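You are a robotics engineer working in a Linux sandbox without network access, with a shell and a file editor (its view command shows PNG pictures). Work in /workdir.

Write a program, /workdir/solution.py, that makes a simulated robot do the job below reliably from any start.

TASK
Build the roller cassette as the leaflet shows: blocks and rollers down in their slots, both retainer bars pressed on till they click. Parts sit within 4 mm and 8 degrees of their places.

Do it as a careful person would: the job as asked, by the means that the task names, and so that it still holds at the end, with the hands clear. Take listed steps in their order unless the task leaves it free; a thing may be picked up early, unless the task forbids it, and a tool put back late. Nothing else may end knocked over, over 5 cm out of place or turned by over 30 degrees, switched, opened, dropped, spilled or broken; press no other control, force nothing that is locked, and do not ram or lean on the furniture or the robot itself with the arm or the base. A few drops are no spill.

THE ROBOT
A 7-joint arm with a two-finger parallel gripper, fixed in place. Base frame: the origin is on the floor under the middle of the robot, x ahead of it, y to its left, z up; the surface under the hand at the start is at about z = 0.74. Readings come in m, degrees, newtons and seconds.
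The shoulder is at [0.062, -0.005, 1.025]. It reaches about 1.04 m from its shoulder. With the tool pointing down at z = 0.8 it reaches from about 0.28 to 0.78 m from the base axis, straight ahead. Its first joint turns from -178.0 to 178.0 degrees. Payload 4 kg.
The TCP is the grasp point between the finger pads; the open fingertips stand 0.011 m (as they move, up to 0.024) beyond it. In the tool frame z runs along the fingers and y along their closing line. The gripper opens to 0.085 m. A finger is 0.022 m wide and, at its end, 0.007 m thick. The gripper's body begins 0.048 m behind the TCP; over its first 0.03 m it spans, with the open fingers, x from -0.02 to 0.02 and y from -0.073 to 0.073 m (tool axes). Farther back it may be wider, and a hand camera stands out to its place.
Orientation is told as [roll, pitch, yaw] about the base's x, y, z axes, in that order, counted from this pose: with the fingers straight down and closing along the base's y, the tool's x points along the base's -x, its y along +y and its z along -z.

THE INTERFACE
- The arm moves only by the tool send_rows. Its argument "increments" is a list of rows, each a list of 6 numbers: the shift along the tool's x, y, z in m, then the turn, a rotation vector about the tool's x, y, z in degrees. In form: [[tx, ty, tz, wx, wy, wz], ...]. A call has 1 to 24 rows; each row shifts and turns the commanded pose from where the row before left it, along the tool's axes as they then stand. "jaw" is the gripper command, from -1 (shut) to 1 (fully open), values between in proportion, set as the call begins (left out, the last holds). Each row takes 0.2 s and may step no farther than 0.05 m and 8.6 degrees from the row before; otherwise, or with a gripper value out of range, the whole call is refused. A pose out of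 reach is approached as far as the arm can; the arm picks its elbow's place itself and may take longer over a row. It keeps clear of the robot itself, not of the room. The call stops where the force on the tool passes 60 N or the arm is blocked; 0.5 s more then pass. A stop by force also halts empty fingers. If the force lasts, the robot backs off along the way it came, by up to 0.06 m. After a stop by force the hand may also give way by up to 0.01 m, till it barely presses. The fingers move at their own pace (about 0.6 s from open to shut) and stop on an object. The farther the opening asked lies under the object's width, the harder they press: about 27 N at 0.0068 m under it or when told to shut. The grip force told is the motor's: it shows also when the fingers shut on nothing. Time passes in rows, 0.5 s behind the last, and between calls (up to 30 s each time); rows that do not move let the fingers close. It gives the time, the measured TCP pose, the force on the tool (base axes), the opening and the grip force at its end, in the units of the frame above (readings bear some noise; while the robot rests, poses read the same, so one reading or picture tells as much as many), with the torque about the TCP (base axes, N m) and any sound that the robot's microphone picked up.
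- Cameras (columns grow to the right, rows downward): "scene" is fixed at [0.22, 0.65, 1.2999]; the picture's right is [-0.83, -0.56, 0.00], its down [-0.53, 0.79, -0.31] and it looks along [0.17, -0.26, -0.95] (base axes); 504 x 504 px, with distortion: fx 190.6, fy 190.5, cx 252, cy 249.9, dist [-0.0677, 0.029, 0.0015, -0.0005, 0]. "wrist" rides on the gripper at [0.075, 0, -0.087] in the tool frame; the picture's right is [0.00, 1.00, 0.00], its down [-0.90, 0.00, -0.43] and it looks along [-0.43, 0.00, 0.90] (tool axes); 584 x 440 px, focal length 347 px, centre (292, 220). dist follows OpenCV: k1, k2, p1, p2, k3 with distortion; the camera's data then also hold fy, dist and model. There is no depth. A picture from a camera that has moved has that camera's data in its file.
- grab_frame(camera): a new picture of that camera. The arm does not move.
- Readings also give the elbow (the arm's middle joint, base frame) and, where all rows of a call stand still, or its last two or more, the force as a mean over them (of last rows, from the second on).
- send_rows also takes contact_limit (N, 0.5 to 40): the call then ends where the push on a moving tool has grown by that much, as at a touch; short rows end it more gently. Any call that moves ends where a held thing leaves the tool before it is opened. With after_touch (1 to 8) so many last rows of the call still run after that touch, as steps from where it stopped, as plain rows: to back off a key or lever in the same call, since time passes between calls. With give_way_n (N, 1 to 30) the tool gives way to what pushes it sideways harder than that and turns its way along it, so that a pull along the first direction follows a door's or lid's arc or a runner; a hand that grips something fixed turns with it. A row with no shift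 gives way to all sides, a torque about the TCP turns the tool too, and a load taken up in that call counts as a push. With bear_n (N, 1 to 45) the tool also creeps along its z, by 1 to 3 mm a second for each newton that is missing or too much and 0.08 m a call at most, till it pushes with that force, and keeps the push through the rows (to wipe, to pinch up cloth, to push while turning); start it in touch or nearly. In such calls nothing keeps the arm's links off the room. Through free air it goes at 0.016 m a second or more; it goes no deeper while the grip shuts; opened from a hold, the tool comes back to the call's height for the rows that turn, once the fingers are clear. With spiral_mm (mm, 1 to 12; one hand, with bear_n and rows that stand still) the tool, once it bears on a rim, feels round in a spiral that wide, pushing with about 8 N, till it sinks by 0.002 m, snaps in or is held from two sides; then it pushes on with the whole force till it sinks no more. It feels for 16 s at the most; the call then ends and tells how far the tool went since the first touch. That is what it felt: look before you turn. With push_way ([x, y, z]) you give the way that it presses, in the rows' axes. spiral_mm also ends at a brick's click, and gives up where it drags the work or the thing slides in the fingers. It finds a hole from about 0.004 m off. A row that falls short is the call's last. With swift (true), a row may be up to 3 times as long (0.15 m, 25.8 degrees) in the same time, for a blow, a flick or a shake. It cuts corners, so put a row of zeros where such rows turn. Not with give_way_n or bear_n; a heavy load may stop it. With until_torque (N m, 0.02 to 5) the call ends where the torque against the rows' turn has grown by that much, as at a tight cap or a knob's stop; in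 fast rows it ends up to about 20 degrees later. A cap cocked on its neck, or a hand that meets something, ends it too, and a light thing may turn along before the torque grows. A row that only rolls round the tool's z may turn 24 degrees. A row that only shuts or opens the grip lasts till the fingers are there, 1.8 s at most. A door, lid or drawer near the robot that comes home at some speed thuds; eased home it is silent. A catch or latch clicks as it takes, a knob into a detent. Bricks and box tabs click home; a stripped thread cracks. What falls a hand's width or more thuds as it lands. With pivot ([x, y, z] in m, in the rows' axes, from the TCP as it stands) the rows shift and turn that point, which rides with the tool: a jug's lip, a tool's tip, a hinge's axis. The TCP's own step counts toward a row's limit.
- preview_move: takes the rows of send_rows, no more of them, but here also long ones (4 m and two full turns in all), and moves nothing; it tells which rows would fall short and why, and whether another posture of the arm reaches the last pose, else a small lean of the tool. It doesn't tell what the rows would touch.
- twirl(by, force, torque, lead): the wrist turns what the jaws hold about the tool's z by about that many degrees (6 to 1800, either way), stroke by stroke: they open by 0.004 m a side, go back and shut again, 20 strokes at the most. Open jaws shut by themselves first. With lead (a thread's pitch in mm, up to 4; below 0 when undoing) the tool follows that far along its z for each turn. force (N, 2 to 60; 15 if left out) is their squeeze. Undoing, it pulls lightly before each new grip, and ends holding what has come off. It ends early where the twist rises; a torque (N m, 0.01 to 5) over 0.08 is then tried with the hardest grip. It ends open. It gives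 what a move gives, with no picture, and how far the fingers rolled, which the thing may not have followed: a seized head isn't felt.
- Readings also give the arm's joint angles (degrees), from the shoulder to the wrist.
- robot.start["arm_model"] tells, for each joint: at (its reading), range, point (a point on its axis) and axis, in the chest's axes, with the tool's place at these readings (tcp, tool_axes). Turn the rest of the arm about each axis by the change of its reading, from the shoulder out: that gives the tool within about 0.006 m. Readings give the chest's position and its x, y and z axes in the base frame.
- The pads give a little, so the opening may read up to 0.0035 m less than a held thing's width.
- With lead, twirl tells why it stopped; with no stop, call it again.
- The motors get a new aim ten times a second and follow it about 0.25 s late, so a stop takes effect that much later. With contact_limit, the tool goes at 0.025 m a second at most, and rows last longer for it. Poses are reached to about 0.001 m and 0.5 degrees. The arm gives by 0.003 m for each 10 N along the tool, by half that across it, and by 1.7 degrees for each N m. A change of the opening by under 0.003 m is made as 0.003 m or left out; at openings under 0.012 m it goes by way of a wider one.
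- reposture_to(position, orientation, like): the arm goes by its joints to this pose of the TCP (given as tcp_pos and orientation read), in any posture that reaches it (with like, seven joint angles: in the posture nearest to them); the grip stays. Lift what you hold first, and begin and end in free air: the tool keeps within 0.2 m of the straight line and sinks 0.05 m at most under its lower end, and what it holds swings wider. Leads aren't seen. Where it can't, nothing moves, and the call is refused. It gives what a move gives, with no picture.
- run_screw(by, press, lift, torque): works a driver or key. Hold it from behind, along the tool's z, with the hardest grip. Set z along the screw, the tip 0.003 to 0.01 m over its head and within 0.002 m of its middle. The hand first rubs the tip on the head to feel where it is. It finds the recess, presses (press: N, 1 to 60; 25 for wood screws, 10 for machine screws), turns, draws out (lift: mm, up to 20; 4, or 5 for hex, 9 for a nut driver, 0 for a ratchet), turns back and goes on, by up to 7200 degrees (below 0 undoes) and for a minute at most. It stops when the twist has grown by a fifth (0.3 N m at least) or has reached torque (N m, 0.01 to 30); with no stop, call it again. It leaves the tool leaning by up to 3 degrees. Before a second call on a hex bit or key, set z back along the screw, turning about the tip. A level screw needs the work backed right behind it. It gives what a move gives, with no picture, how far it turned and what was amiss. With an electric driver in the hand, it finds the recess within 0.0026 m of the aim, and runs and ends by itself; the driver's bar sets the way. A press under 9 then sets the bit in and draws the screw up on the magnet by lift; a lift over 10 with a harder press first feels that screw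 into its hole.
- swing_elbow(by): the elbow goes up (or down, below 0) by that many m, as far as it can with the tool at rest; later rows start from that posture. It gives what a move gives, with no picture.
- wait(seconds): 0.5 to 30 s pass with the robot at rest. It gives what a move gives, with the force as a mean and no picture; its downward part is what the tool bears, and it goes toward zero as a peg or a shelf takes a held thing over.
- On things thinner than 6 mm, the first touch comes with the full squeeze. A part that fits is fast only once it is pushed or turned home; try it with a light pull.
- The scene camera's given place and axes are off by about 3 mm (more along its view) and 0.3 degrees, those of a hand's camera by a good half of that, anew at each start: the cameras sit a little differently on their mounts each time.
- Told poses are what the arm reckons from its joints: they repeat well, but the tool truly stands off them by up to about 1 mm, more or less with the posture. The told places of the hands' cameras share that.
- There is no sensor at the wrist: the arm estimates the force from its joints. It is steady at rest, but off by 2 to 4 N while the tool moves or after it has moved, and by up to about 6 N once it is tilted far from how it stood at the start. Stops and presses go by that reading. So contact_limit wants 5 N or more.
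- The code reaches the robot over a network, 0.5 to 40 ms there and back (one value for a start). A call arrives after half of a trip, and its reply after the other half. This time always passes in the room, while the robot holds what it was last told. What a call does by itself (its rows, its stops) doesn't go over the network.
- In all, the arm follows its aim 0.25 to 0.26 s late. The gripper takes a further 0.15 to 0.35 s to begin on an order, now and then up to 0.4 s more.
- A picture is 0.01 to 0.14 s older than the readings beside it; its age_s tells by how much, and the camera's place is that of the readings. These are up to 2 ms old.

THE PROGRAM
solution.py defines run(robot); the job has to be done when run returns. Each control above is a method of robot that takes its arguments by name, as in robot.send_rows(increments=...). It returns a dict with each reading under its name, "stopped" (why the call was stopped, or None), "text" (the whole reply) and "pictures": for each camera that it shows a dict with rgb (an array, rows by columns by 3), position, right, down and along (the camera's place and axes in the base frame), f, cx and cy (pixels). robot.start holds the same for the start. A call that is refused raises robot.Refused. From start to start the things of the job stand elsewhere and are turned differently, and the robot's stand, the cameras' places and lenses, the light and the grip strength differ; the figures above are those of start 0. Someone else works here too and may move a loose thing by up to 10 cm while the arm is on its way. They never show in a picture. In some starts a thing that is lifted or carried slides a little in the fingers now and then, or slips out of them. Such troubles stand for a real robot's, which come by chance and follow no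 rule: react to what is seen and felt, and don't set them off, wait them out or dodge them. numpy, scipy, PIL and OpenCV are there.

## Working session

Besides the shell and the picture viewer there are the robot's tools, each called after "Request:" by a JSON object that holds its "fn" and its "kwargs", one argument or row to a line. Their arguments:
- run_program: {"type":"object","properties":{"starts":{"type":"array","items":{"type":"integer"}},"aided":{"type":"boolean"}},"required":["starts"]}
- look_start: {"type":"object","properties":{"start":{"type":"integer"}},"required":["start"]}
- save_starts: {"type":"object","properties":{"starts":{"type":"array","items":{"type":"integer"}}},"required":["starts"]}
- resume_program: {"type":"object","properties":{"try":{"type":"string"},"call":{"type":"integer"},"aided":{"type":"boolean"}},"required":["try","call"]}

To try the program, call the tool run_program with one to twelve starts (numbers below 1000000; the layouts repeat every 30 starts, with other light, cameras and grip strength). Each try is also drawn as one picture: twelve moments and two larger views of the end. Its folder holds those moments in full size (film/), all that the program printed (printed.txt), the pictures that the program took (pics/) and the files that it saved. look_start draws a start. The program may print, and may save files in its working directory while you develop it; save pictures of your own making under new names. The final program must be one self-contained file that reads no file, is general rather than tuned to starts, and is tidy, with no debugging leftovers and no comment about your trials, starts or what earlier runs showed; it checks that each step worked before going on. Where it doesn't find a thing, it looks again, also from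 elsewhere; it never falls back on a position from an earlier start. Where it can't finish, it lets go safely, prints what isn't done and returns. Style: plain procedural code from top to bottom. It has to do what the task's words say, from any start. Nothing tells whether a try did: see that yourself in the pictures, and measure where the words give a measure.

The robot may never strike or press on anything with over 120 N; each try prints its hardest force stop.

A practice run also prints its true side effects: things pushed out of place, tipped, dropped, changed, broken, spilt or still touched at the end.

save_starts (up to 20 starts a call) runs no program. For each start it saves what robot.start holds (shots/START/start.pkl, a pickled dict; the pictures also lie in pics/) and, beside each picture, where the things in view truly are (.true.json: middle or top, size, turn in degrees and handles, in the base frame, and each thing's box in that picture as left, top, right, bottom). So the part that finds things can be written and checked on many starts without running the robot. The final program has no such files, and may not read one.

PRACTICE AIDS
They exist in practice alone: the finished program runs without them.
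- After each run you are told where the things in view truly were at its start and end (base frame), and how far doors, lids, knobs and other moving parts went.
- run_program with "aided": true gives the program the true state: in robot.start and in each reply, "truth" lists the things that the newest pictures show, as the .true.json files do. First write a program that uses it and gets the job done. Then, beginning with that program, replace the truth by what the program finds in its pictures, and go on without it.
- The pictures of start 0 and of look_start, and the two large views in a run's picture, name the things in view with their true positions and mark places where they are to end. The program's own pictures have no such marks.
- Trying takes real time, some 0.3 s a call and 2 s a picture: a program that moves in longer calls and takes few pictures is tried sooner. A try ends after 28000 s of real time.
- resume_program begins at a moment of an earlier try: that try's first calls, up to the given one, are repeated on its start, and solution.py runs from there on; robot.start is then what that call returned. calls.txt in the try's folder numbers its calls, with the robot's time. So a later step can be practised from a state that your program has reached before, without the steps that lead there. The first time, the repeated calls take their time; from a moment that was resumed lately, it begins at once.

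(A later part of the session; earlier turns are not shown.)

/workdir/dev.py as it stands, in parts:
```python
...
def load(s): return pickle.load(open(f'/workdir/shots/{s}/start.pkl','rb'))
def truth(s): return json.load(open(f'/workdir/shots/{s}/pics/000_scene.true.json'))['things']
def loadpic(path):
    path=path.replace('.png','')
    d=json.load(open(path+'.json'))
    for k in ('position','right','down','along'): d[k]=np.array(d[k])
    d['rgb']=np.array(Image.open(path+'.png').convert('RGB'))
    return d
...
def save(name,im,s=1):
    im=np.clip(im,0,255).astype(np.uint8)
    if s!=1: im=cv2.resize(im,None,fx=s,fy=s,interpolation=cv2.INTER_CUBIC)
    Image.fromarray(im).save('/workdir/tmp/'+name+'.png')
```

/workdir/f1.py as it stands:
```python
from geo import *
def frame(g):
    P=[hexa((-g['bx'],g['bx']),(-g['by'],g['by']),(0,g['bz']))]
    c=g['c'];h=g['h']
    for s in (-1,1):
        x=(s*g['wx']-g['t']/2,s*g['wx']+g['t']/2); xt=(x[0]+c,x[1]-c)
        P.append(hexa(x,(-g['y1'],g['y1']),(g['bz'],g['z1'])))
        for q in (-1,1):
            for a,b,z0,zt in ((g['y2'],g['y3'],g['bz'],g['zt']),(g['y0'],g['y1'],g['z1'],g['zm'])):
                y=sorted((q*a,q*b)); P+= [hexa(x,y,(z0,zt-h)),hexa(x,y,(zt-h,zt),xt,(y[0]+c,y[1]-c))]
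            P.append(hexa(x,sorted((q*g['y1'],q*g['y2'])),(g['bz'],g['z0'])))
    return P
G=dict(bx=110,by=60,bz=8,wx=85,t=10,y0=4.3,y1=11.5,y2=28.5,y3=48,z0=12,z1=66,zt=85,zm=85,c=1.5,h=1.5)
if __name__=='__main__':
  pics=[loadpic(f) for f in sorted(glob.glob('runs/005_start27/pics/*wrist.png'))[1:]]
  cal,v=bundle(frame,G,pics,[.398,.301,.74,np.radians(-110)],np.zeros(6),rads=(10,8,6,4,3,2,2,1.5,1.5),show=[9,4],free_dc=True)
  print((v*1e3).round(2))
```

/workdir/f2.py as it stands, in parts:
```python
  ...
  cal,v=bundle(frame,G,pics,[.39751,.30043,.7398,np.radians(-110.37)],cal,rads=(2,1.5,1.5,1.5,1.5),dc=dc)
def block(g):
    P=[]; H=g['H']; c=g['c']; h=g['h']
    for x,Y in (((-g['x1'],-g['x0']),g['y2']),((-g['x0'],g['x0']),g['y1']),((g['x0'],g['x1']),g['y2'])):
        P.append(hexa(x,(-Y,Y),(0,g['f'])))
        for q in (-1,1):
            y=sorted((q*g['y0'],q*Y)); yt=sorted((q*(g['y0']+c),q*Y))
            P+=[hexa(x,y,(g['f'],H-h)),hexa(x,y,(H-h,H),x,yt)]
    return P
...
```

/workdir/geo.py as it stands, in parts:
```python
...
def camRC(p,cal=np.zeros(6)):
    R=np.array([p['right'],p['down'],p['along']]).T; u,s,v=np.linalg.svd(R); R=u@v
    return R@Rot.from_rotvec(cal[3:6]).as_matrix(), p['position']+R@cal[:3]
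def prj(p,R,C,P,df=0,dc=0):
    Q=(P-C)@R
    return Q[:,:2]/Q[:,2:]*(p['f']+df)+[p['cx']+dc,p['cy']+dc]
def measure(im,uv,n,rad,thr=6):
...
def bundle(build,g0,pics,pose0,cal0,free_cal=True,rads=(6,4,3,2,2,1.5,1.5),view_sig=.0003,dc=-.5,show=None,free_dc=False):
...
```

```bash
cd /workdir; cat > f3.py <<'E'
from dev import *
for s in range(30):
    T=truth(s); d=load(s)
    rad=lambda c:np.hypot(c[0]-.06,c[1]); az=lambda c:np.degrees(np.arctan2(c[1],c[0]-.06))
    f=[t for t in T if t['name']=='cassette frame'][0]; a=np.radians(f['yaw']); ex=np.array([np.cos(a),np.sin(a)]); ey=np.array([-ex[1],ex[0]])
    sl=[rad(np.array(f['centre'][:2])+i*.085*ex+j*.021*ey) for i in (-1,1) for j in (-1,1)]
    sm=[t for t in T if 'block' in t['name'] or 'bar' in t['name']]
    ro=[t for t in T if 'roll' in t['name']]
    def fd(c):
        q=np.array(c[:2])-f['centre'][:2]; return np.hypot(max(abs(q@ex)-.11,0),max(abs(q@ey)-.06,0))
    nn=min(np.hypot(*(np.array(a['centre'][:2])-b['centre'][:2])) for a in sm for b in sm if a is not b)
    print(s,'j7',d['joint angles'][6],'slot %.3f %.3f'%(min(sl),max(sl)),'small r',np.sort([round(rad(t['centre']),2) for t in sm])[[0,-3,-2,-1]],'az %.0f %.0f'%(min(az(t['centre']) for t in sm),max(az(t['centre']) for t in sm)),'rol %.2f %.2f az %.0f'%(rad(ro[-2]['centre']),rad(ro[-1]['centre']),az(ro[0]['centre'])),'nn %.3f fd %.3f'%(nn,min(fd(t['centre']) for t in sm)),len(sm),{t['tilt'] for t in sm},f['foot_top_z'][0])
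E
python3 f3.py
```

```text
0 j7 137.5 slot 0.505 0.641 small r [0.4  0.73 0.74 0.79] az 17 40 rol 0.68 0.73 az 87 nn 0.067 fd 0.056 10 {0} 0.74
1 j7 147.4 slot 0.416 0.589 small r [0.35 0.64 0.7  0.71] az -37 16 rol 0.66 0.72 az 40 nn 0.051 fd 0.043 10 {0} 0.74
2 j7 151.8 slot 0.387 0.562 small r [0.3  0.61 0.63 0.69] az 3 63 rol 0.63 0.68 az 88 nn 0.057 fd 0.051 10 {0} 0.74
3 j7 141.9 slot 0.497 0.641 small r [0.36 0.55 0.58 0.73] az 11 63 rol 0.63 0.67 az 93 nn 0.048 fd 0.067 10 {0} 0.74
4 j7 108.0 slot 0.456 0.610 small r [0.42 0.68 0.68 0.75] az 10 75 rol 0.73 0.78 az 88 nn 0.060 fd 0.046 10 {0} 0.74
5 j7 67.4 slot 0.541 0.716 small r [0.49 0.66 0.72 0.78] az 18 66 rol 0.76 0.79 az 89 nn 0.073 fd 0.040 10 {0} 0.74
6 j7 122.6 slot 0.547 0.722 small r [0.42 0.55 0.56 0.66] az 18 75 rol 0.74 0.76 az 91 nn 0.051 fd 0.074 10 {0} 0.74
7 j7 141.3 slot 0.489 0.551 small r [0.36 0.68 0.72 0.74] az -2 63 rol 0.66 0.72 az 87 nn 0.056 fd 0.060 10 {0} 0.74
8 j7 90.3 slot 0.436 0.611 small r [0.52 0.7  0.71 0.79] az 2 51 rol 0.67 0.71 az 86 nn 0.067 fd 0.051 10 {0} 0.74
9 j7 105.8 slot 0.486 0.593 small r [0.4  0.72 0.72 0.74] az 11 50 rol 0.70 0.75 az 83 nn 0.049 fd 0.056 10 {0} 0.74
10 j7 138.8 slot 0.421 0.548 small r [0.43 0.67 0.68 0.7 ] az 20 85 rol 0.73 0.77 az 95 nn 0.062 fd 0.084 10 {0} 0.74
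11 j7 139.9 slot 0.313 0.448 small r [0.4  0.63 0.65 0.7 ] az -4 48 rol 0.61 0.67 az 87 nn 0.080 fd 0.064 10 {0} 0.74
12 j7 111.4 slot 0.531 0.619 small r [0.35 0.57 0.59 0.68] az 16 60 rol 0.72 0.76 az 96 nn 0.076 fd 0.044 10 {0} 0.74
13 j7 96.8 slot 0.369 0.543 small r [0.35 0.65 0.66 0.79] az -1 39 rol 0.58 0.64 az 76 nn 0.062 fd 0.047 10 {0} 0.74
14 j7 143.0 slot 0.508 0.572 small r [0.36 0.68 0.68 0.72] az -5 48 rol 0.52 0.56 az 84 nn 0.052 fd 0.060 10 {0} 0.74
15 j7 140.4 slot 0.553 0.597 small r [0.36 0.68 0.69 0.76] az 14 65 rol 0.65 0.71 az 78 nn 0.057 fd 0.032 10 {0} 0.74
16 j7 141.3 slot 0.378 0.495 small r [0.37 0.6  0.61 0.72] az 11 49 rol 0.66 0.71 az 86 nn 0.047 fd 0.042 10 {0} 0.74
17 j7 143.1 slot 0.422 0.596 small r [0.47 0.65 0.66 0.74] az 5 45 rol 0.67 0.73 az 81 nn 0.077 fd 0.076 10 {0} 0.74
18 j7 -152.4 slot 0.414 0.576 small r [0.35 0.54 0.55 0.58] az -49 -8 rol 0.62 0.65 az 52 nn 0.059 fd 0.081 10 {0} 0.74
19 j7 136.1 slot 0.598 0.648 small r [0.44 0.65 0.73 0.77] az 6 49 rol 0.66 0.71 az 77 nn 0.054 fd 0.033 10 {0} 0.74
20 j7 104.4 slot 0.472 0.514 small r [0.4  0.59 0.63 0.63] az 1 32 rol 0.59 0.64 az 85 nn 0.049 fd 0.047 10 {0} 0.74
21 j7 106.0 slot 0.518 0.592 small r [0.4  0.6  0.63 0.65] az 4 52 rol 0.61 0.65 az 84 nn 0.049 fd 0.049 10 {0} 0.74
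22 j7 137.7 slot 0.518 0.562 small r [0.52 0.65 0.69 0.73] az 2 36 rol 0.61 0.66 az 78 nn 0.044 fd 0.032 10 {0} 0.74
23 j7 101.1 slot 0.499 0.586 small r [0.35 0.63 0.7  0.71] az 10 39 rol 0.60 0.65 az 85 nn 0.054 fd 0.093 10 {0} 0.74
24 j7 95.8 slot 0.491 0.558 small r [0.36 0.66 0.69 0.73] az 3 43 rol 0.63 0.68 az 78 nn 0.050 fd 0.044 10 {0} 0.74
25 j7 143.6 slot 0.578 0.622 small r [0.4  0.6  0.67 0.79] az 14 67 rol 0.69 0.75 az 82 nn 0.066 fd 0.074 10 {0} 0.74
26 j7 139.1 slot 0.437 0.506 small r [0.32 0.61 0.61 0.73] az 13 58 rol 0.68 0.73 az 93 nn 0.066 fd 0.064 10 {0} 0.74
27 j7 128.5 slot 0.368 0.538 small r [0.44 0.66 0.69 0.73] az 4 60 rol 0.61 0.65 az 88 nn 0.052 fd 0.058 10 {0} 0.74
28 j7 83.6 slot 0.547 0.631 small r [0.39 0.65 0.7  0.73] az 10 66 rol 0.68 0.73 az 84 nn 0.066 fd 0.052 10 {0} 0.74
29 j7 140.9 slot 0.359 0.534 small r [0.38 0.65 0.67 0.72] az 4 44 rol 0.65 0.69 az 82 nn 0.045 fd 0.047 10 {0} 0.74
```

```bash
cd /workdir; cat > f4.py <<'E'
from f1 import *
import geo
cal=np.r_[np.array([.14,-.79,2.12])/1e3,np.radians([-.12,.043,.061])]
exec(open('f2.py').read().split("def block")[1].split("pics=[")[0].join(['def block','']))
pics=[loadpic(f) for f in sorted(glob.glob('runs/007_start27/pics/*wrist.png'))[1:]]
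print(len(pics))
bundle(block,dict(H=15,x0=5.3,x1=9.4,y0=4.3,y1=8.7,y2=13,f=6,c=1.5,h=1.5),pics[0:4],[.52,.1705,.74,np.radians(-45)],cal,False,rads=(4,3,2,1.5,1.5,1.5))
bundle(block,dict(H=27,x0=5.3,x1=9.4,y0=4.3,y1=8.7,y2=13,f=16,c=1.5,h=1.5),pics[4:8],[.63,.081,.74,np.radians(-2)],cal,False,rads=(4,3,2,1.5,1.5,1.5))
bundle(bar,dict(x=8,y=50,z=11,x2=7,y2=25,H=18),pics[8:12],[.59,.17,.74,np.radians(-141)],cal,False,rads=(6,4,3,2,1.5,1.5,1.5))
# rectified views of cradle at z=0.77 with a mm grid
c=np.array([0.1727,0.575,0.77]); a=np.radians(-65); ex=np.array([np.cos(a),np.sin(a),0]); ey=np.array([-ex[1],ex[0],0])
out=[]
for k,yr in ((12,(-135,-25)),(16,(15,135))):
    p=pics[k]; R,C=camRC(p,cal); s=6
    X,Y=np.meshgrid(np.arange(-110*s,110*s)/s,np.arange(yr[0]*s,yr[1]*s)/s)
    uv=prj(p,R,C,(c+X.reshape(-1,1)/1e3*ex+Y.reshape(-1,1)/1e3*ey),0,-.5).reshape(*X.shape,2).astype(np.float32)
    im=cv2.remap(p['rgb'],uv[...,0],uv[...,1],cv2.INTER_CUBIC)
    for x in range(-100,101,10): cv2.line(im,((x+110)*s,0),((x+110)*s,12),(0,255,255)); cv2.putText(im,str(x),((x+110)*s-10,25),0,.4,(0,255,255))
    for y in range(-130,140,10):
        if yr[0]<y<yr[1]: cv2.line(im,(0,(y-yr[0])*s),(12,(y-yr[0])*s),(0,255,255)); cv2.putText(im,str(y),(14,(y-yr[0])*s+4),0,.4,(0,255,255))
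    out.append(im); print(((C-c)@ex,(C-c)@ey,C[2]))
save('a',np.vstack(out))
save('b',np.hstack([255*(pics[-5]['rgb'][255:440,40:220]/255)**.6,255*(pics[-2]['rgb'][235:420,202:382]/255)**.6]),3.5)
E
python3 f4.py
```

```text
25
rms 0.2930019613854131 795
{'H': 14.11, 'x0': 5.2, 'x1': 9.34, 'y0': 4.25, 'y1': 8.57, 'y2': 12.86, 'f': 5.55, 'c': 1.55, 'h': 1.23}
pose [0.52019 0.17077 0.74033] -45.14 cal mm [ 0.14 -0.79  2.12] deg [-0.12   0.043  0.061] dc -0.5
rms 0.3479794777045974 832
{'H': 26.4, 'x0': 5.24, 'x1': 9.46, 'y0': 4.28, 'y1': 8.66, 'y2': 12.99, 'f': 15.84, 'c': 0.48, 'h': 1.5}
pose [0.63037 0.08083 0.73891] -1.88 cal mm [ 0.14 -0.79  2.12] deg [-0.12   0.043  0.061] dc -0.5
rms 0.4217583766219268 1222
{'x': 7.69, 'y': 49.8, 'z': 10.91, 'x2': 7.17, 'y2': 24.34, 'H': 18.38}
pose [0.59008 0.16925 0.7379 ] -141.0 cal mm [ 0.14 -0.79  2.12] deg [-0.12   0.043  0.061] dc -0.5
(np.float64(0.000640357981839095), np.float64(-0.01002244550764423), np.float64(0.9577464009421324))
(np.float64(0.0016765474156271323), np.float64(-0.00891006015615696), np.float64(0.9583474192039115))
```

View /workdir/tmp/a.png

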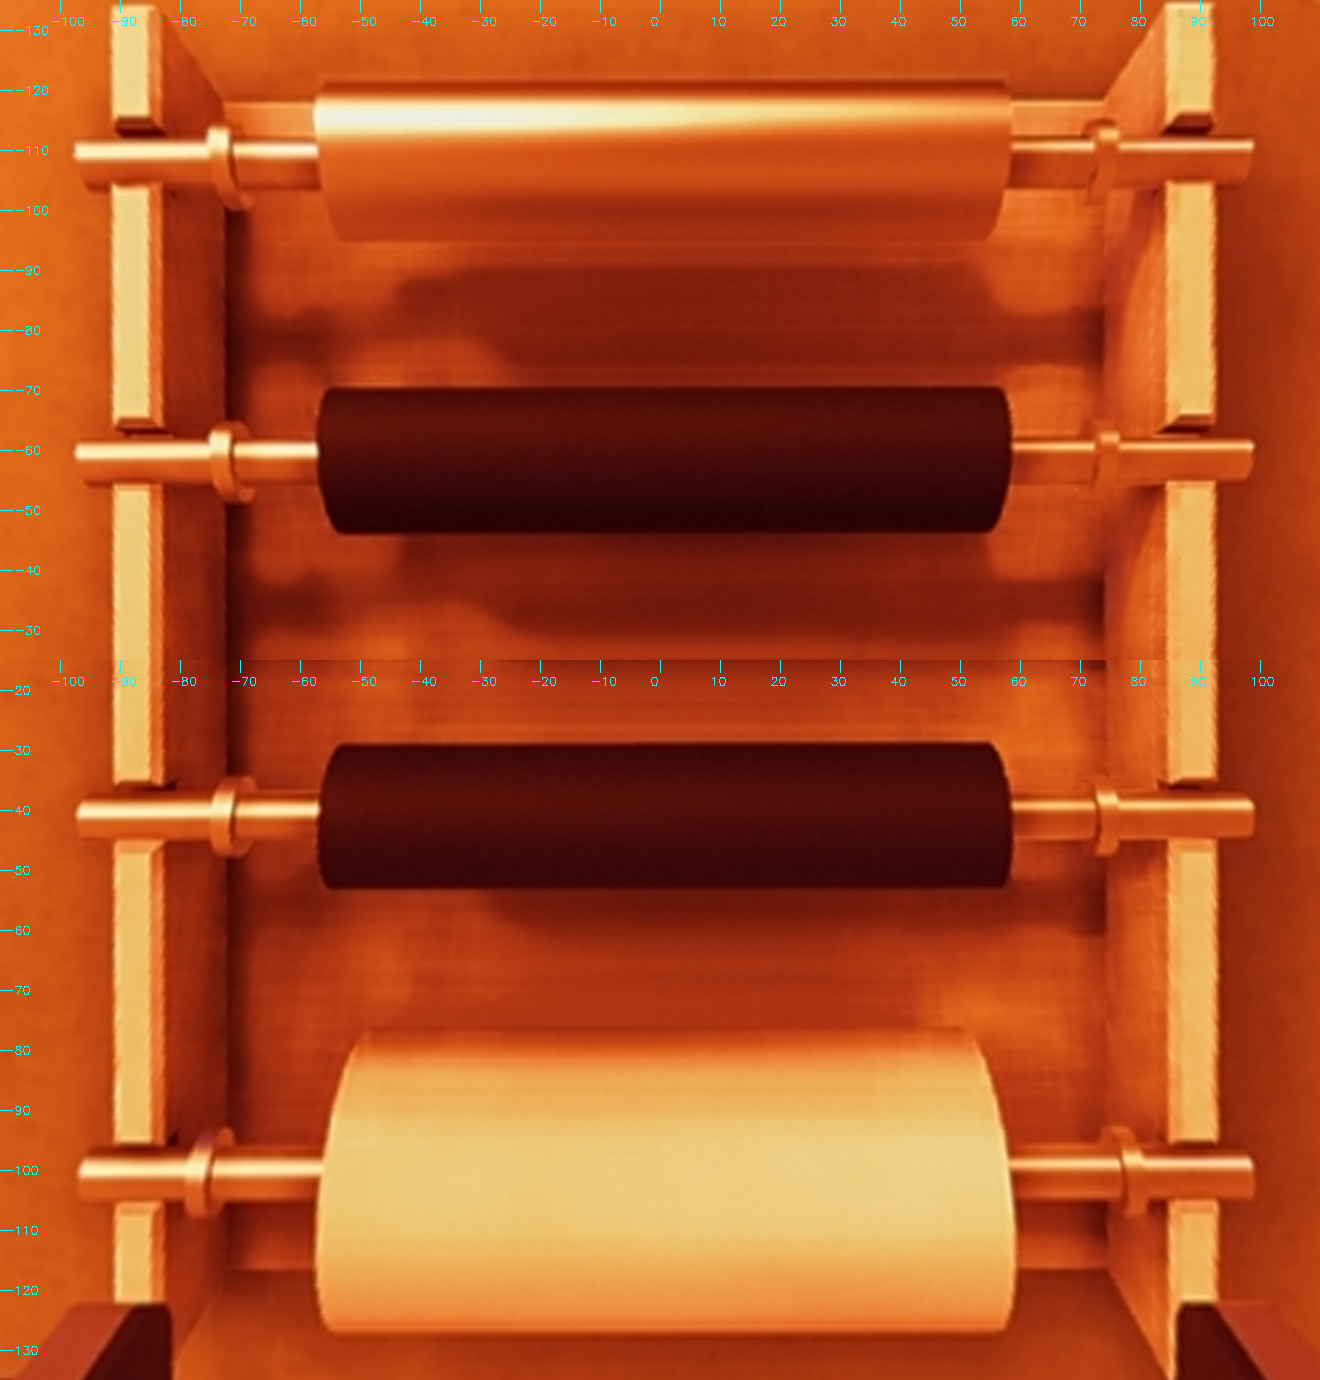

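View /workdir/tmp/b.png

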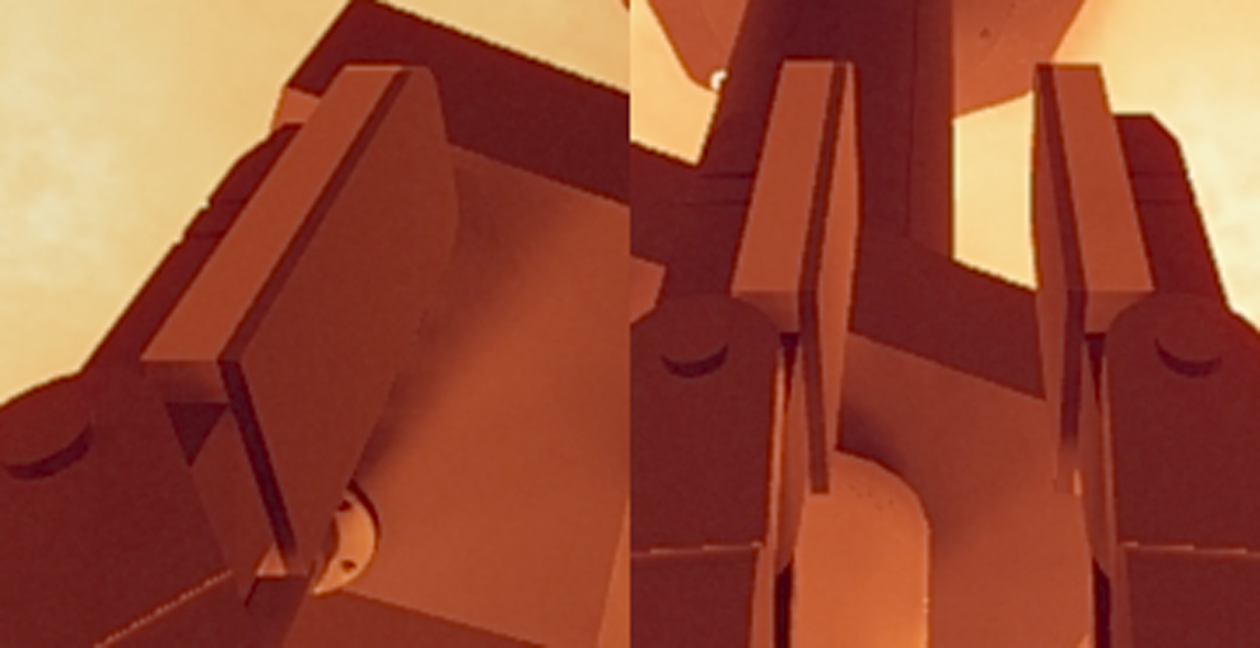

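```bash
cd /workdir; cat > f5.py <<'E'
from geo import *
cal=np.r_[np.array([.14,-.79,2.12])/1e3,np.radians([-.12,.043,.061])]
R0=np.diag([-1.,1,-1])
M=[]
for s in range(30):
    d=load(s); Rt=Rot.from_euler('xyz',d['orientation'],degrees=True).as_matrix()@R0; R,C=camRC(d['pictures']['wrist'])
    M.append(np.r_[Rt.T@(C-d['tcp_pos'])*1e3,np.degrees(Rot.from_matrix((Rt.T@R)@np.array([[0,1,0],[-.9026,0,-.4305],[-.4305,0,.9026]])).as_rotvec()),d['finger_gap']*1e3])
M=np.array(M); print(M.mean(0).round(3),M.std(0).round(3))
Rm=np.array([[0,1,0],[-.9026,0,-.4305],[-.4305,0,.9026]]).T; Cm=np.array([.075,0,-.0863]); Cm=M[:,:3].mean(0)/1e3
def segs(g):
    yi,ym,yo,z0,z1,xf=g; out=[]
    for s in (-1,1):
        out+=[((11,s*yo,z0+1),(11,s*yo,z0+12)),((11,s*ym,z0+1),(11,s*ym,z1-1.5)),((11,s*(ym+.6),z0),(11,s*(yo-.6),z0)),((11,s*(ym+.6),z1),(11,s*(yo-.6),z1)),((xf,s*yi,z0+17),(xf,s*yi,z1-3)),((11,s*yo,z1-5),(11,s*yo,z1-1))]
    return np.array(out)/1e3
def P(g):
    S=segs(g); n=[8,20,6,6,12,5]*2
    return np.concatenate([a+(b-a)*np.linspace(0,1,k)[:,None] for (a,b),k in zip(S,n)]),np.concatenate([np.tile((b-a)/np.linalg.norm(b-a),(k,1)) for (a,b),k in zip(S,n)])
def run(pics,g,cal,free,show=False,rads=(5,3,2,1.5,1.5)):
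    x=np.r_[g,cal]; x0=x.copy(); sig=np.r_[[3 if free=='g' else 1e-6]*6,[1e-8]*6 if free=='g' else [.002]*3+[.003]*3]
    ims=[gaussian_filter(p['rgb'].astype(np.float32),(.6,.6,0)) for p in pics]
    def uvf(x,e=0):
        Q,T=P(x[:6]); return prj(pics[0],Rm@Rot.from_rotvec(x[9:]).as_matrix(),Cm+Rm@x[6:9],Q+e*T,0,-.5)
    for rad in rads:
        uv=uvf(x); d=uvf(x,1e-4)-uv; d/=np.linalg.norm(d,axis=1)[:,None]; n=np.stack([-d[:,1],d[:,0]],1)
        ms=[measure(im,uv,n,rad) for im in ims]; off=np.median([m[0] for m in ms],0); w=np.clip((np.median([m[1] for m in ms],0)-2)/8,0,1)
        res=lambda x:(((uvf(x)-uv)*n).sum(1)-off)*w
        for it in range(2):
            r=res(x); J=np.stack([(res(x+np.eye(12)[k]*sig[k]*1e-3)-r)/1e-3 for k in range(12)],1); ww=1/(1+(r/(.25*rad))**2)/1
            x=x-sig*np.linalg.solve(J.T@(J*ww[:,None])+np.eye(12),J.T@(ww*r)+(x-x0)/sig)
    if show:
        im=cv2.resize((255*(pics[0]['rgb']/255)**.6).astype(np.uint8),None,fx=4,fy=4,interpolation=cv2.INTER_CUBIC)
        for q in uvf(x): cv2.circle(im,(int((q[0]+.5)*4),int((q[1]+.5)*4)),1,(0,255,255),-1)
        save('a',np.hstack([im[1050:1600,280:760],im[1050:1600,1580:2060]]))
    return x,np.sqrt(np.mean(res(x)**2))
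pics=[loadpic(f) for f in sorted(glob.glob('runs/005_start27/pics/*wrist.png'))[1:]]
x,r=run(pics,[42.6,44,50.2,-26.5,9,-11],cal,'g',True); print(x[:6].round(2),r); g=x[:6]
pics=[loadpic(f) for f in sorted(glob.glob('runs/007_start27/pics/*wrist.png'))[1:]]
x,r=run(pics[:20],g,cal,'g'); print(x[:6].round(2),r)
x,r=run(pics[20:21],g,cal,'g'); print(x[:6].round(2),r)
A=[]
for s in range(30):
    x,r=run([load(s)['pictures']['wrist']],g,np.zeros(6),'c',rads=(10,7,5,3,2,1.5,1.5)); A.append(np.r_[x[6:9]*1e3,np.degrees(x[9:]),r])
A=np.array(A); print(A[27].round(2),A.mean(0).round(2),A.std(0).round(2),A[:,-1].round(2),sep='\n')
E
python3 f5.py
```

```text
[ 7.5065e+01 -2.9000e-02 -8.6121e+01  7.0000e-03  1.3000e-02  1.0000e-03
  8.5183e+01] [0.211 0.193 0.212 0.056 0.05  0.046 0.1  ]
[ 42.61  44.13  49.21 -26.44   9.09 -10.9 ] 0.16508579105971494
[ 42.57  44.13  49.21 -26.65   9.08 -10.82] 0.17053950392819328
[ 42.61  44.14  49.22 -26.46   9.19 -10.89] 0.2424520754641677
[0.23 0.13 0.63 0.03 0.03 0.08 0.19]
[ 0.15  0.28 -0.63  0.03 -0.   -0.02  0.26]
[0.88 0.7  1.8  0.03 0.04 0.07 0.07]
[0.18 0.32 0.18 0.23 0.19 0.26 0.17 0.41 0.28 0.31 0.28 0.15 0.35 0.2
 0.23 0.35 0.23 0.27 0.19 0.21 0.23 0.34 0.35 0.26 0.35 0.34 0.2  0.19
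 0.33 0.18]
```

View /workdir/tmp/a.png

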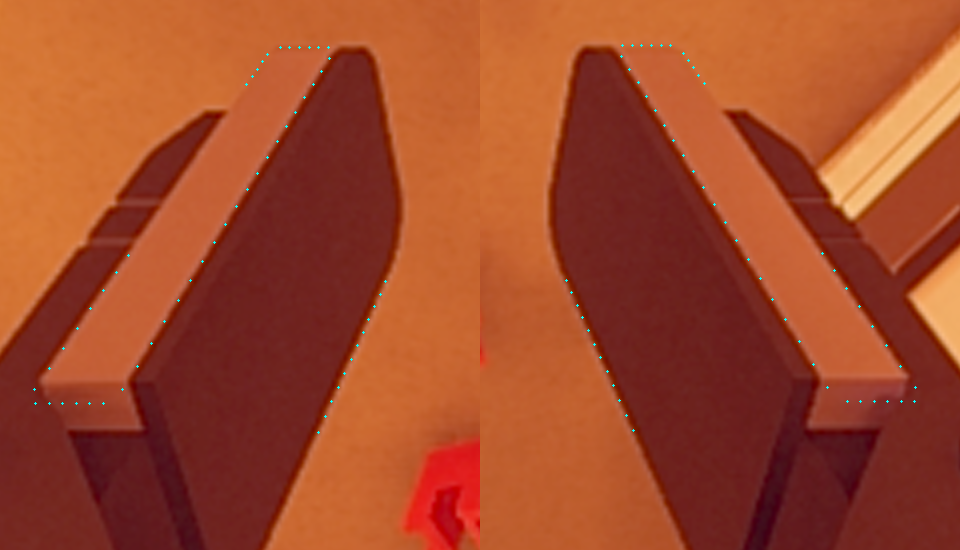

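```bash
cd /workdir; sed -i 's/\[42.6,44,50.2,-26.5,9,-11\]/[42.6,44.1,49.2,-25.1,9.1,-11]/' f5.py; python3 f5.py
```

```text
[ 7.5065e+01 -2.9000e-02 -8.6121e+01  7.0000e-03  1.3000e-02  1.0000e-03
  8.5183e+01] [0.211 0.193 0.212 0.056 0.05  0.046 0.1  ]
[ 42.62  44.13  49.22 -24.84   9.09 -10.9 ] 0.16976023516451552
[ 42.58  44.13  49.21 -24.84   9.08 -10.82] 0.17668212802314615
[ 42.62  44.14  49.22 -24.84   9.19 -10.89] 0.24466608544169152
[ 0.21 -0.61  2.07 -0.01  0.03  0.06  0.15]
[ 0.14 -0.13  0.21  0.03  0.   -0.02  0.18]
[0.87 0.75 1.77 0.04 0.04 0.08 0.07]
[0.11 0.26 0.11 0.26 0.16 0.26 0.14 0.21 0.18 0.3  0.17 0.13 0.36 0.18
 0.11 0.25 0.11 0.21 0.17 0.08 0.13 0.22 0.29 0.2  0.15 0.22 0.16 0.15
 0.13 0.11]
```

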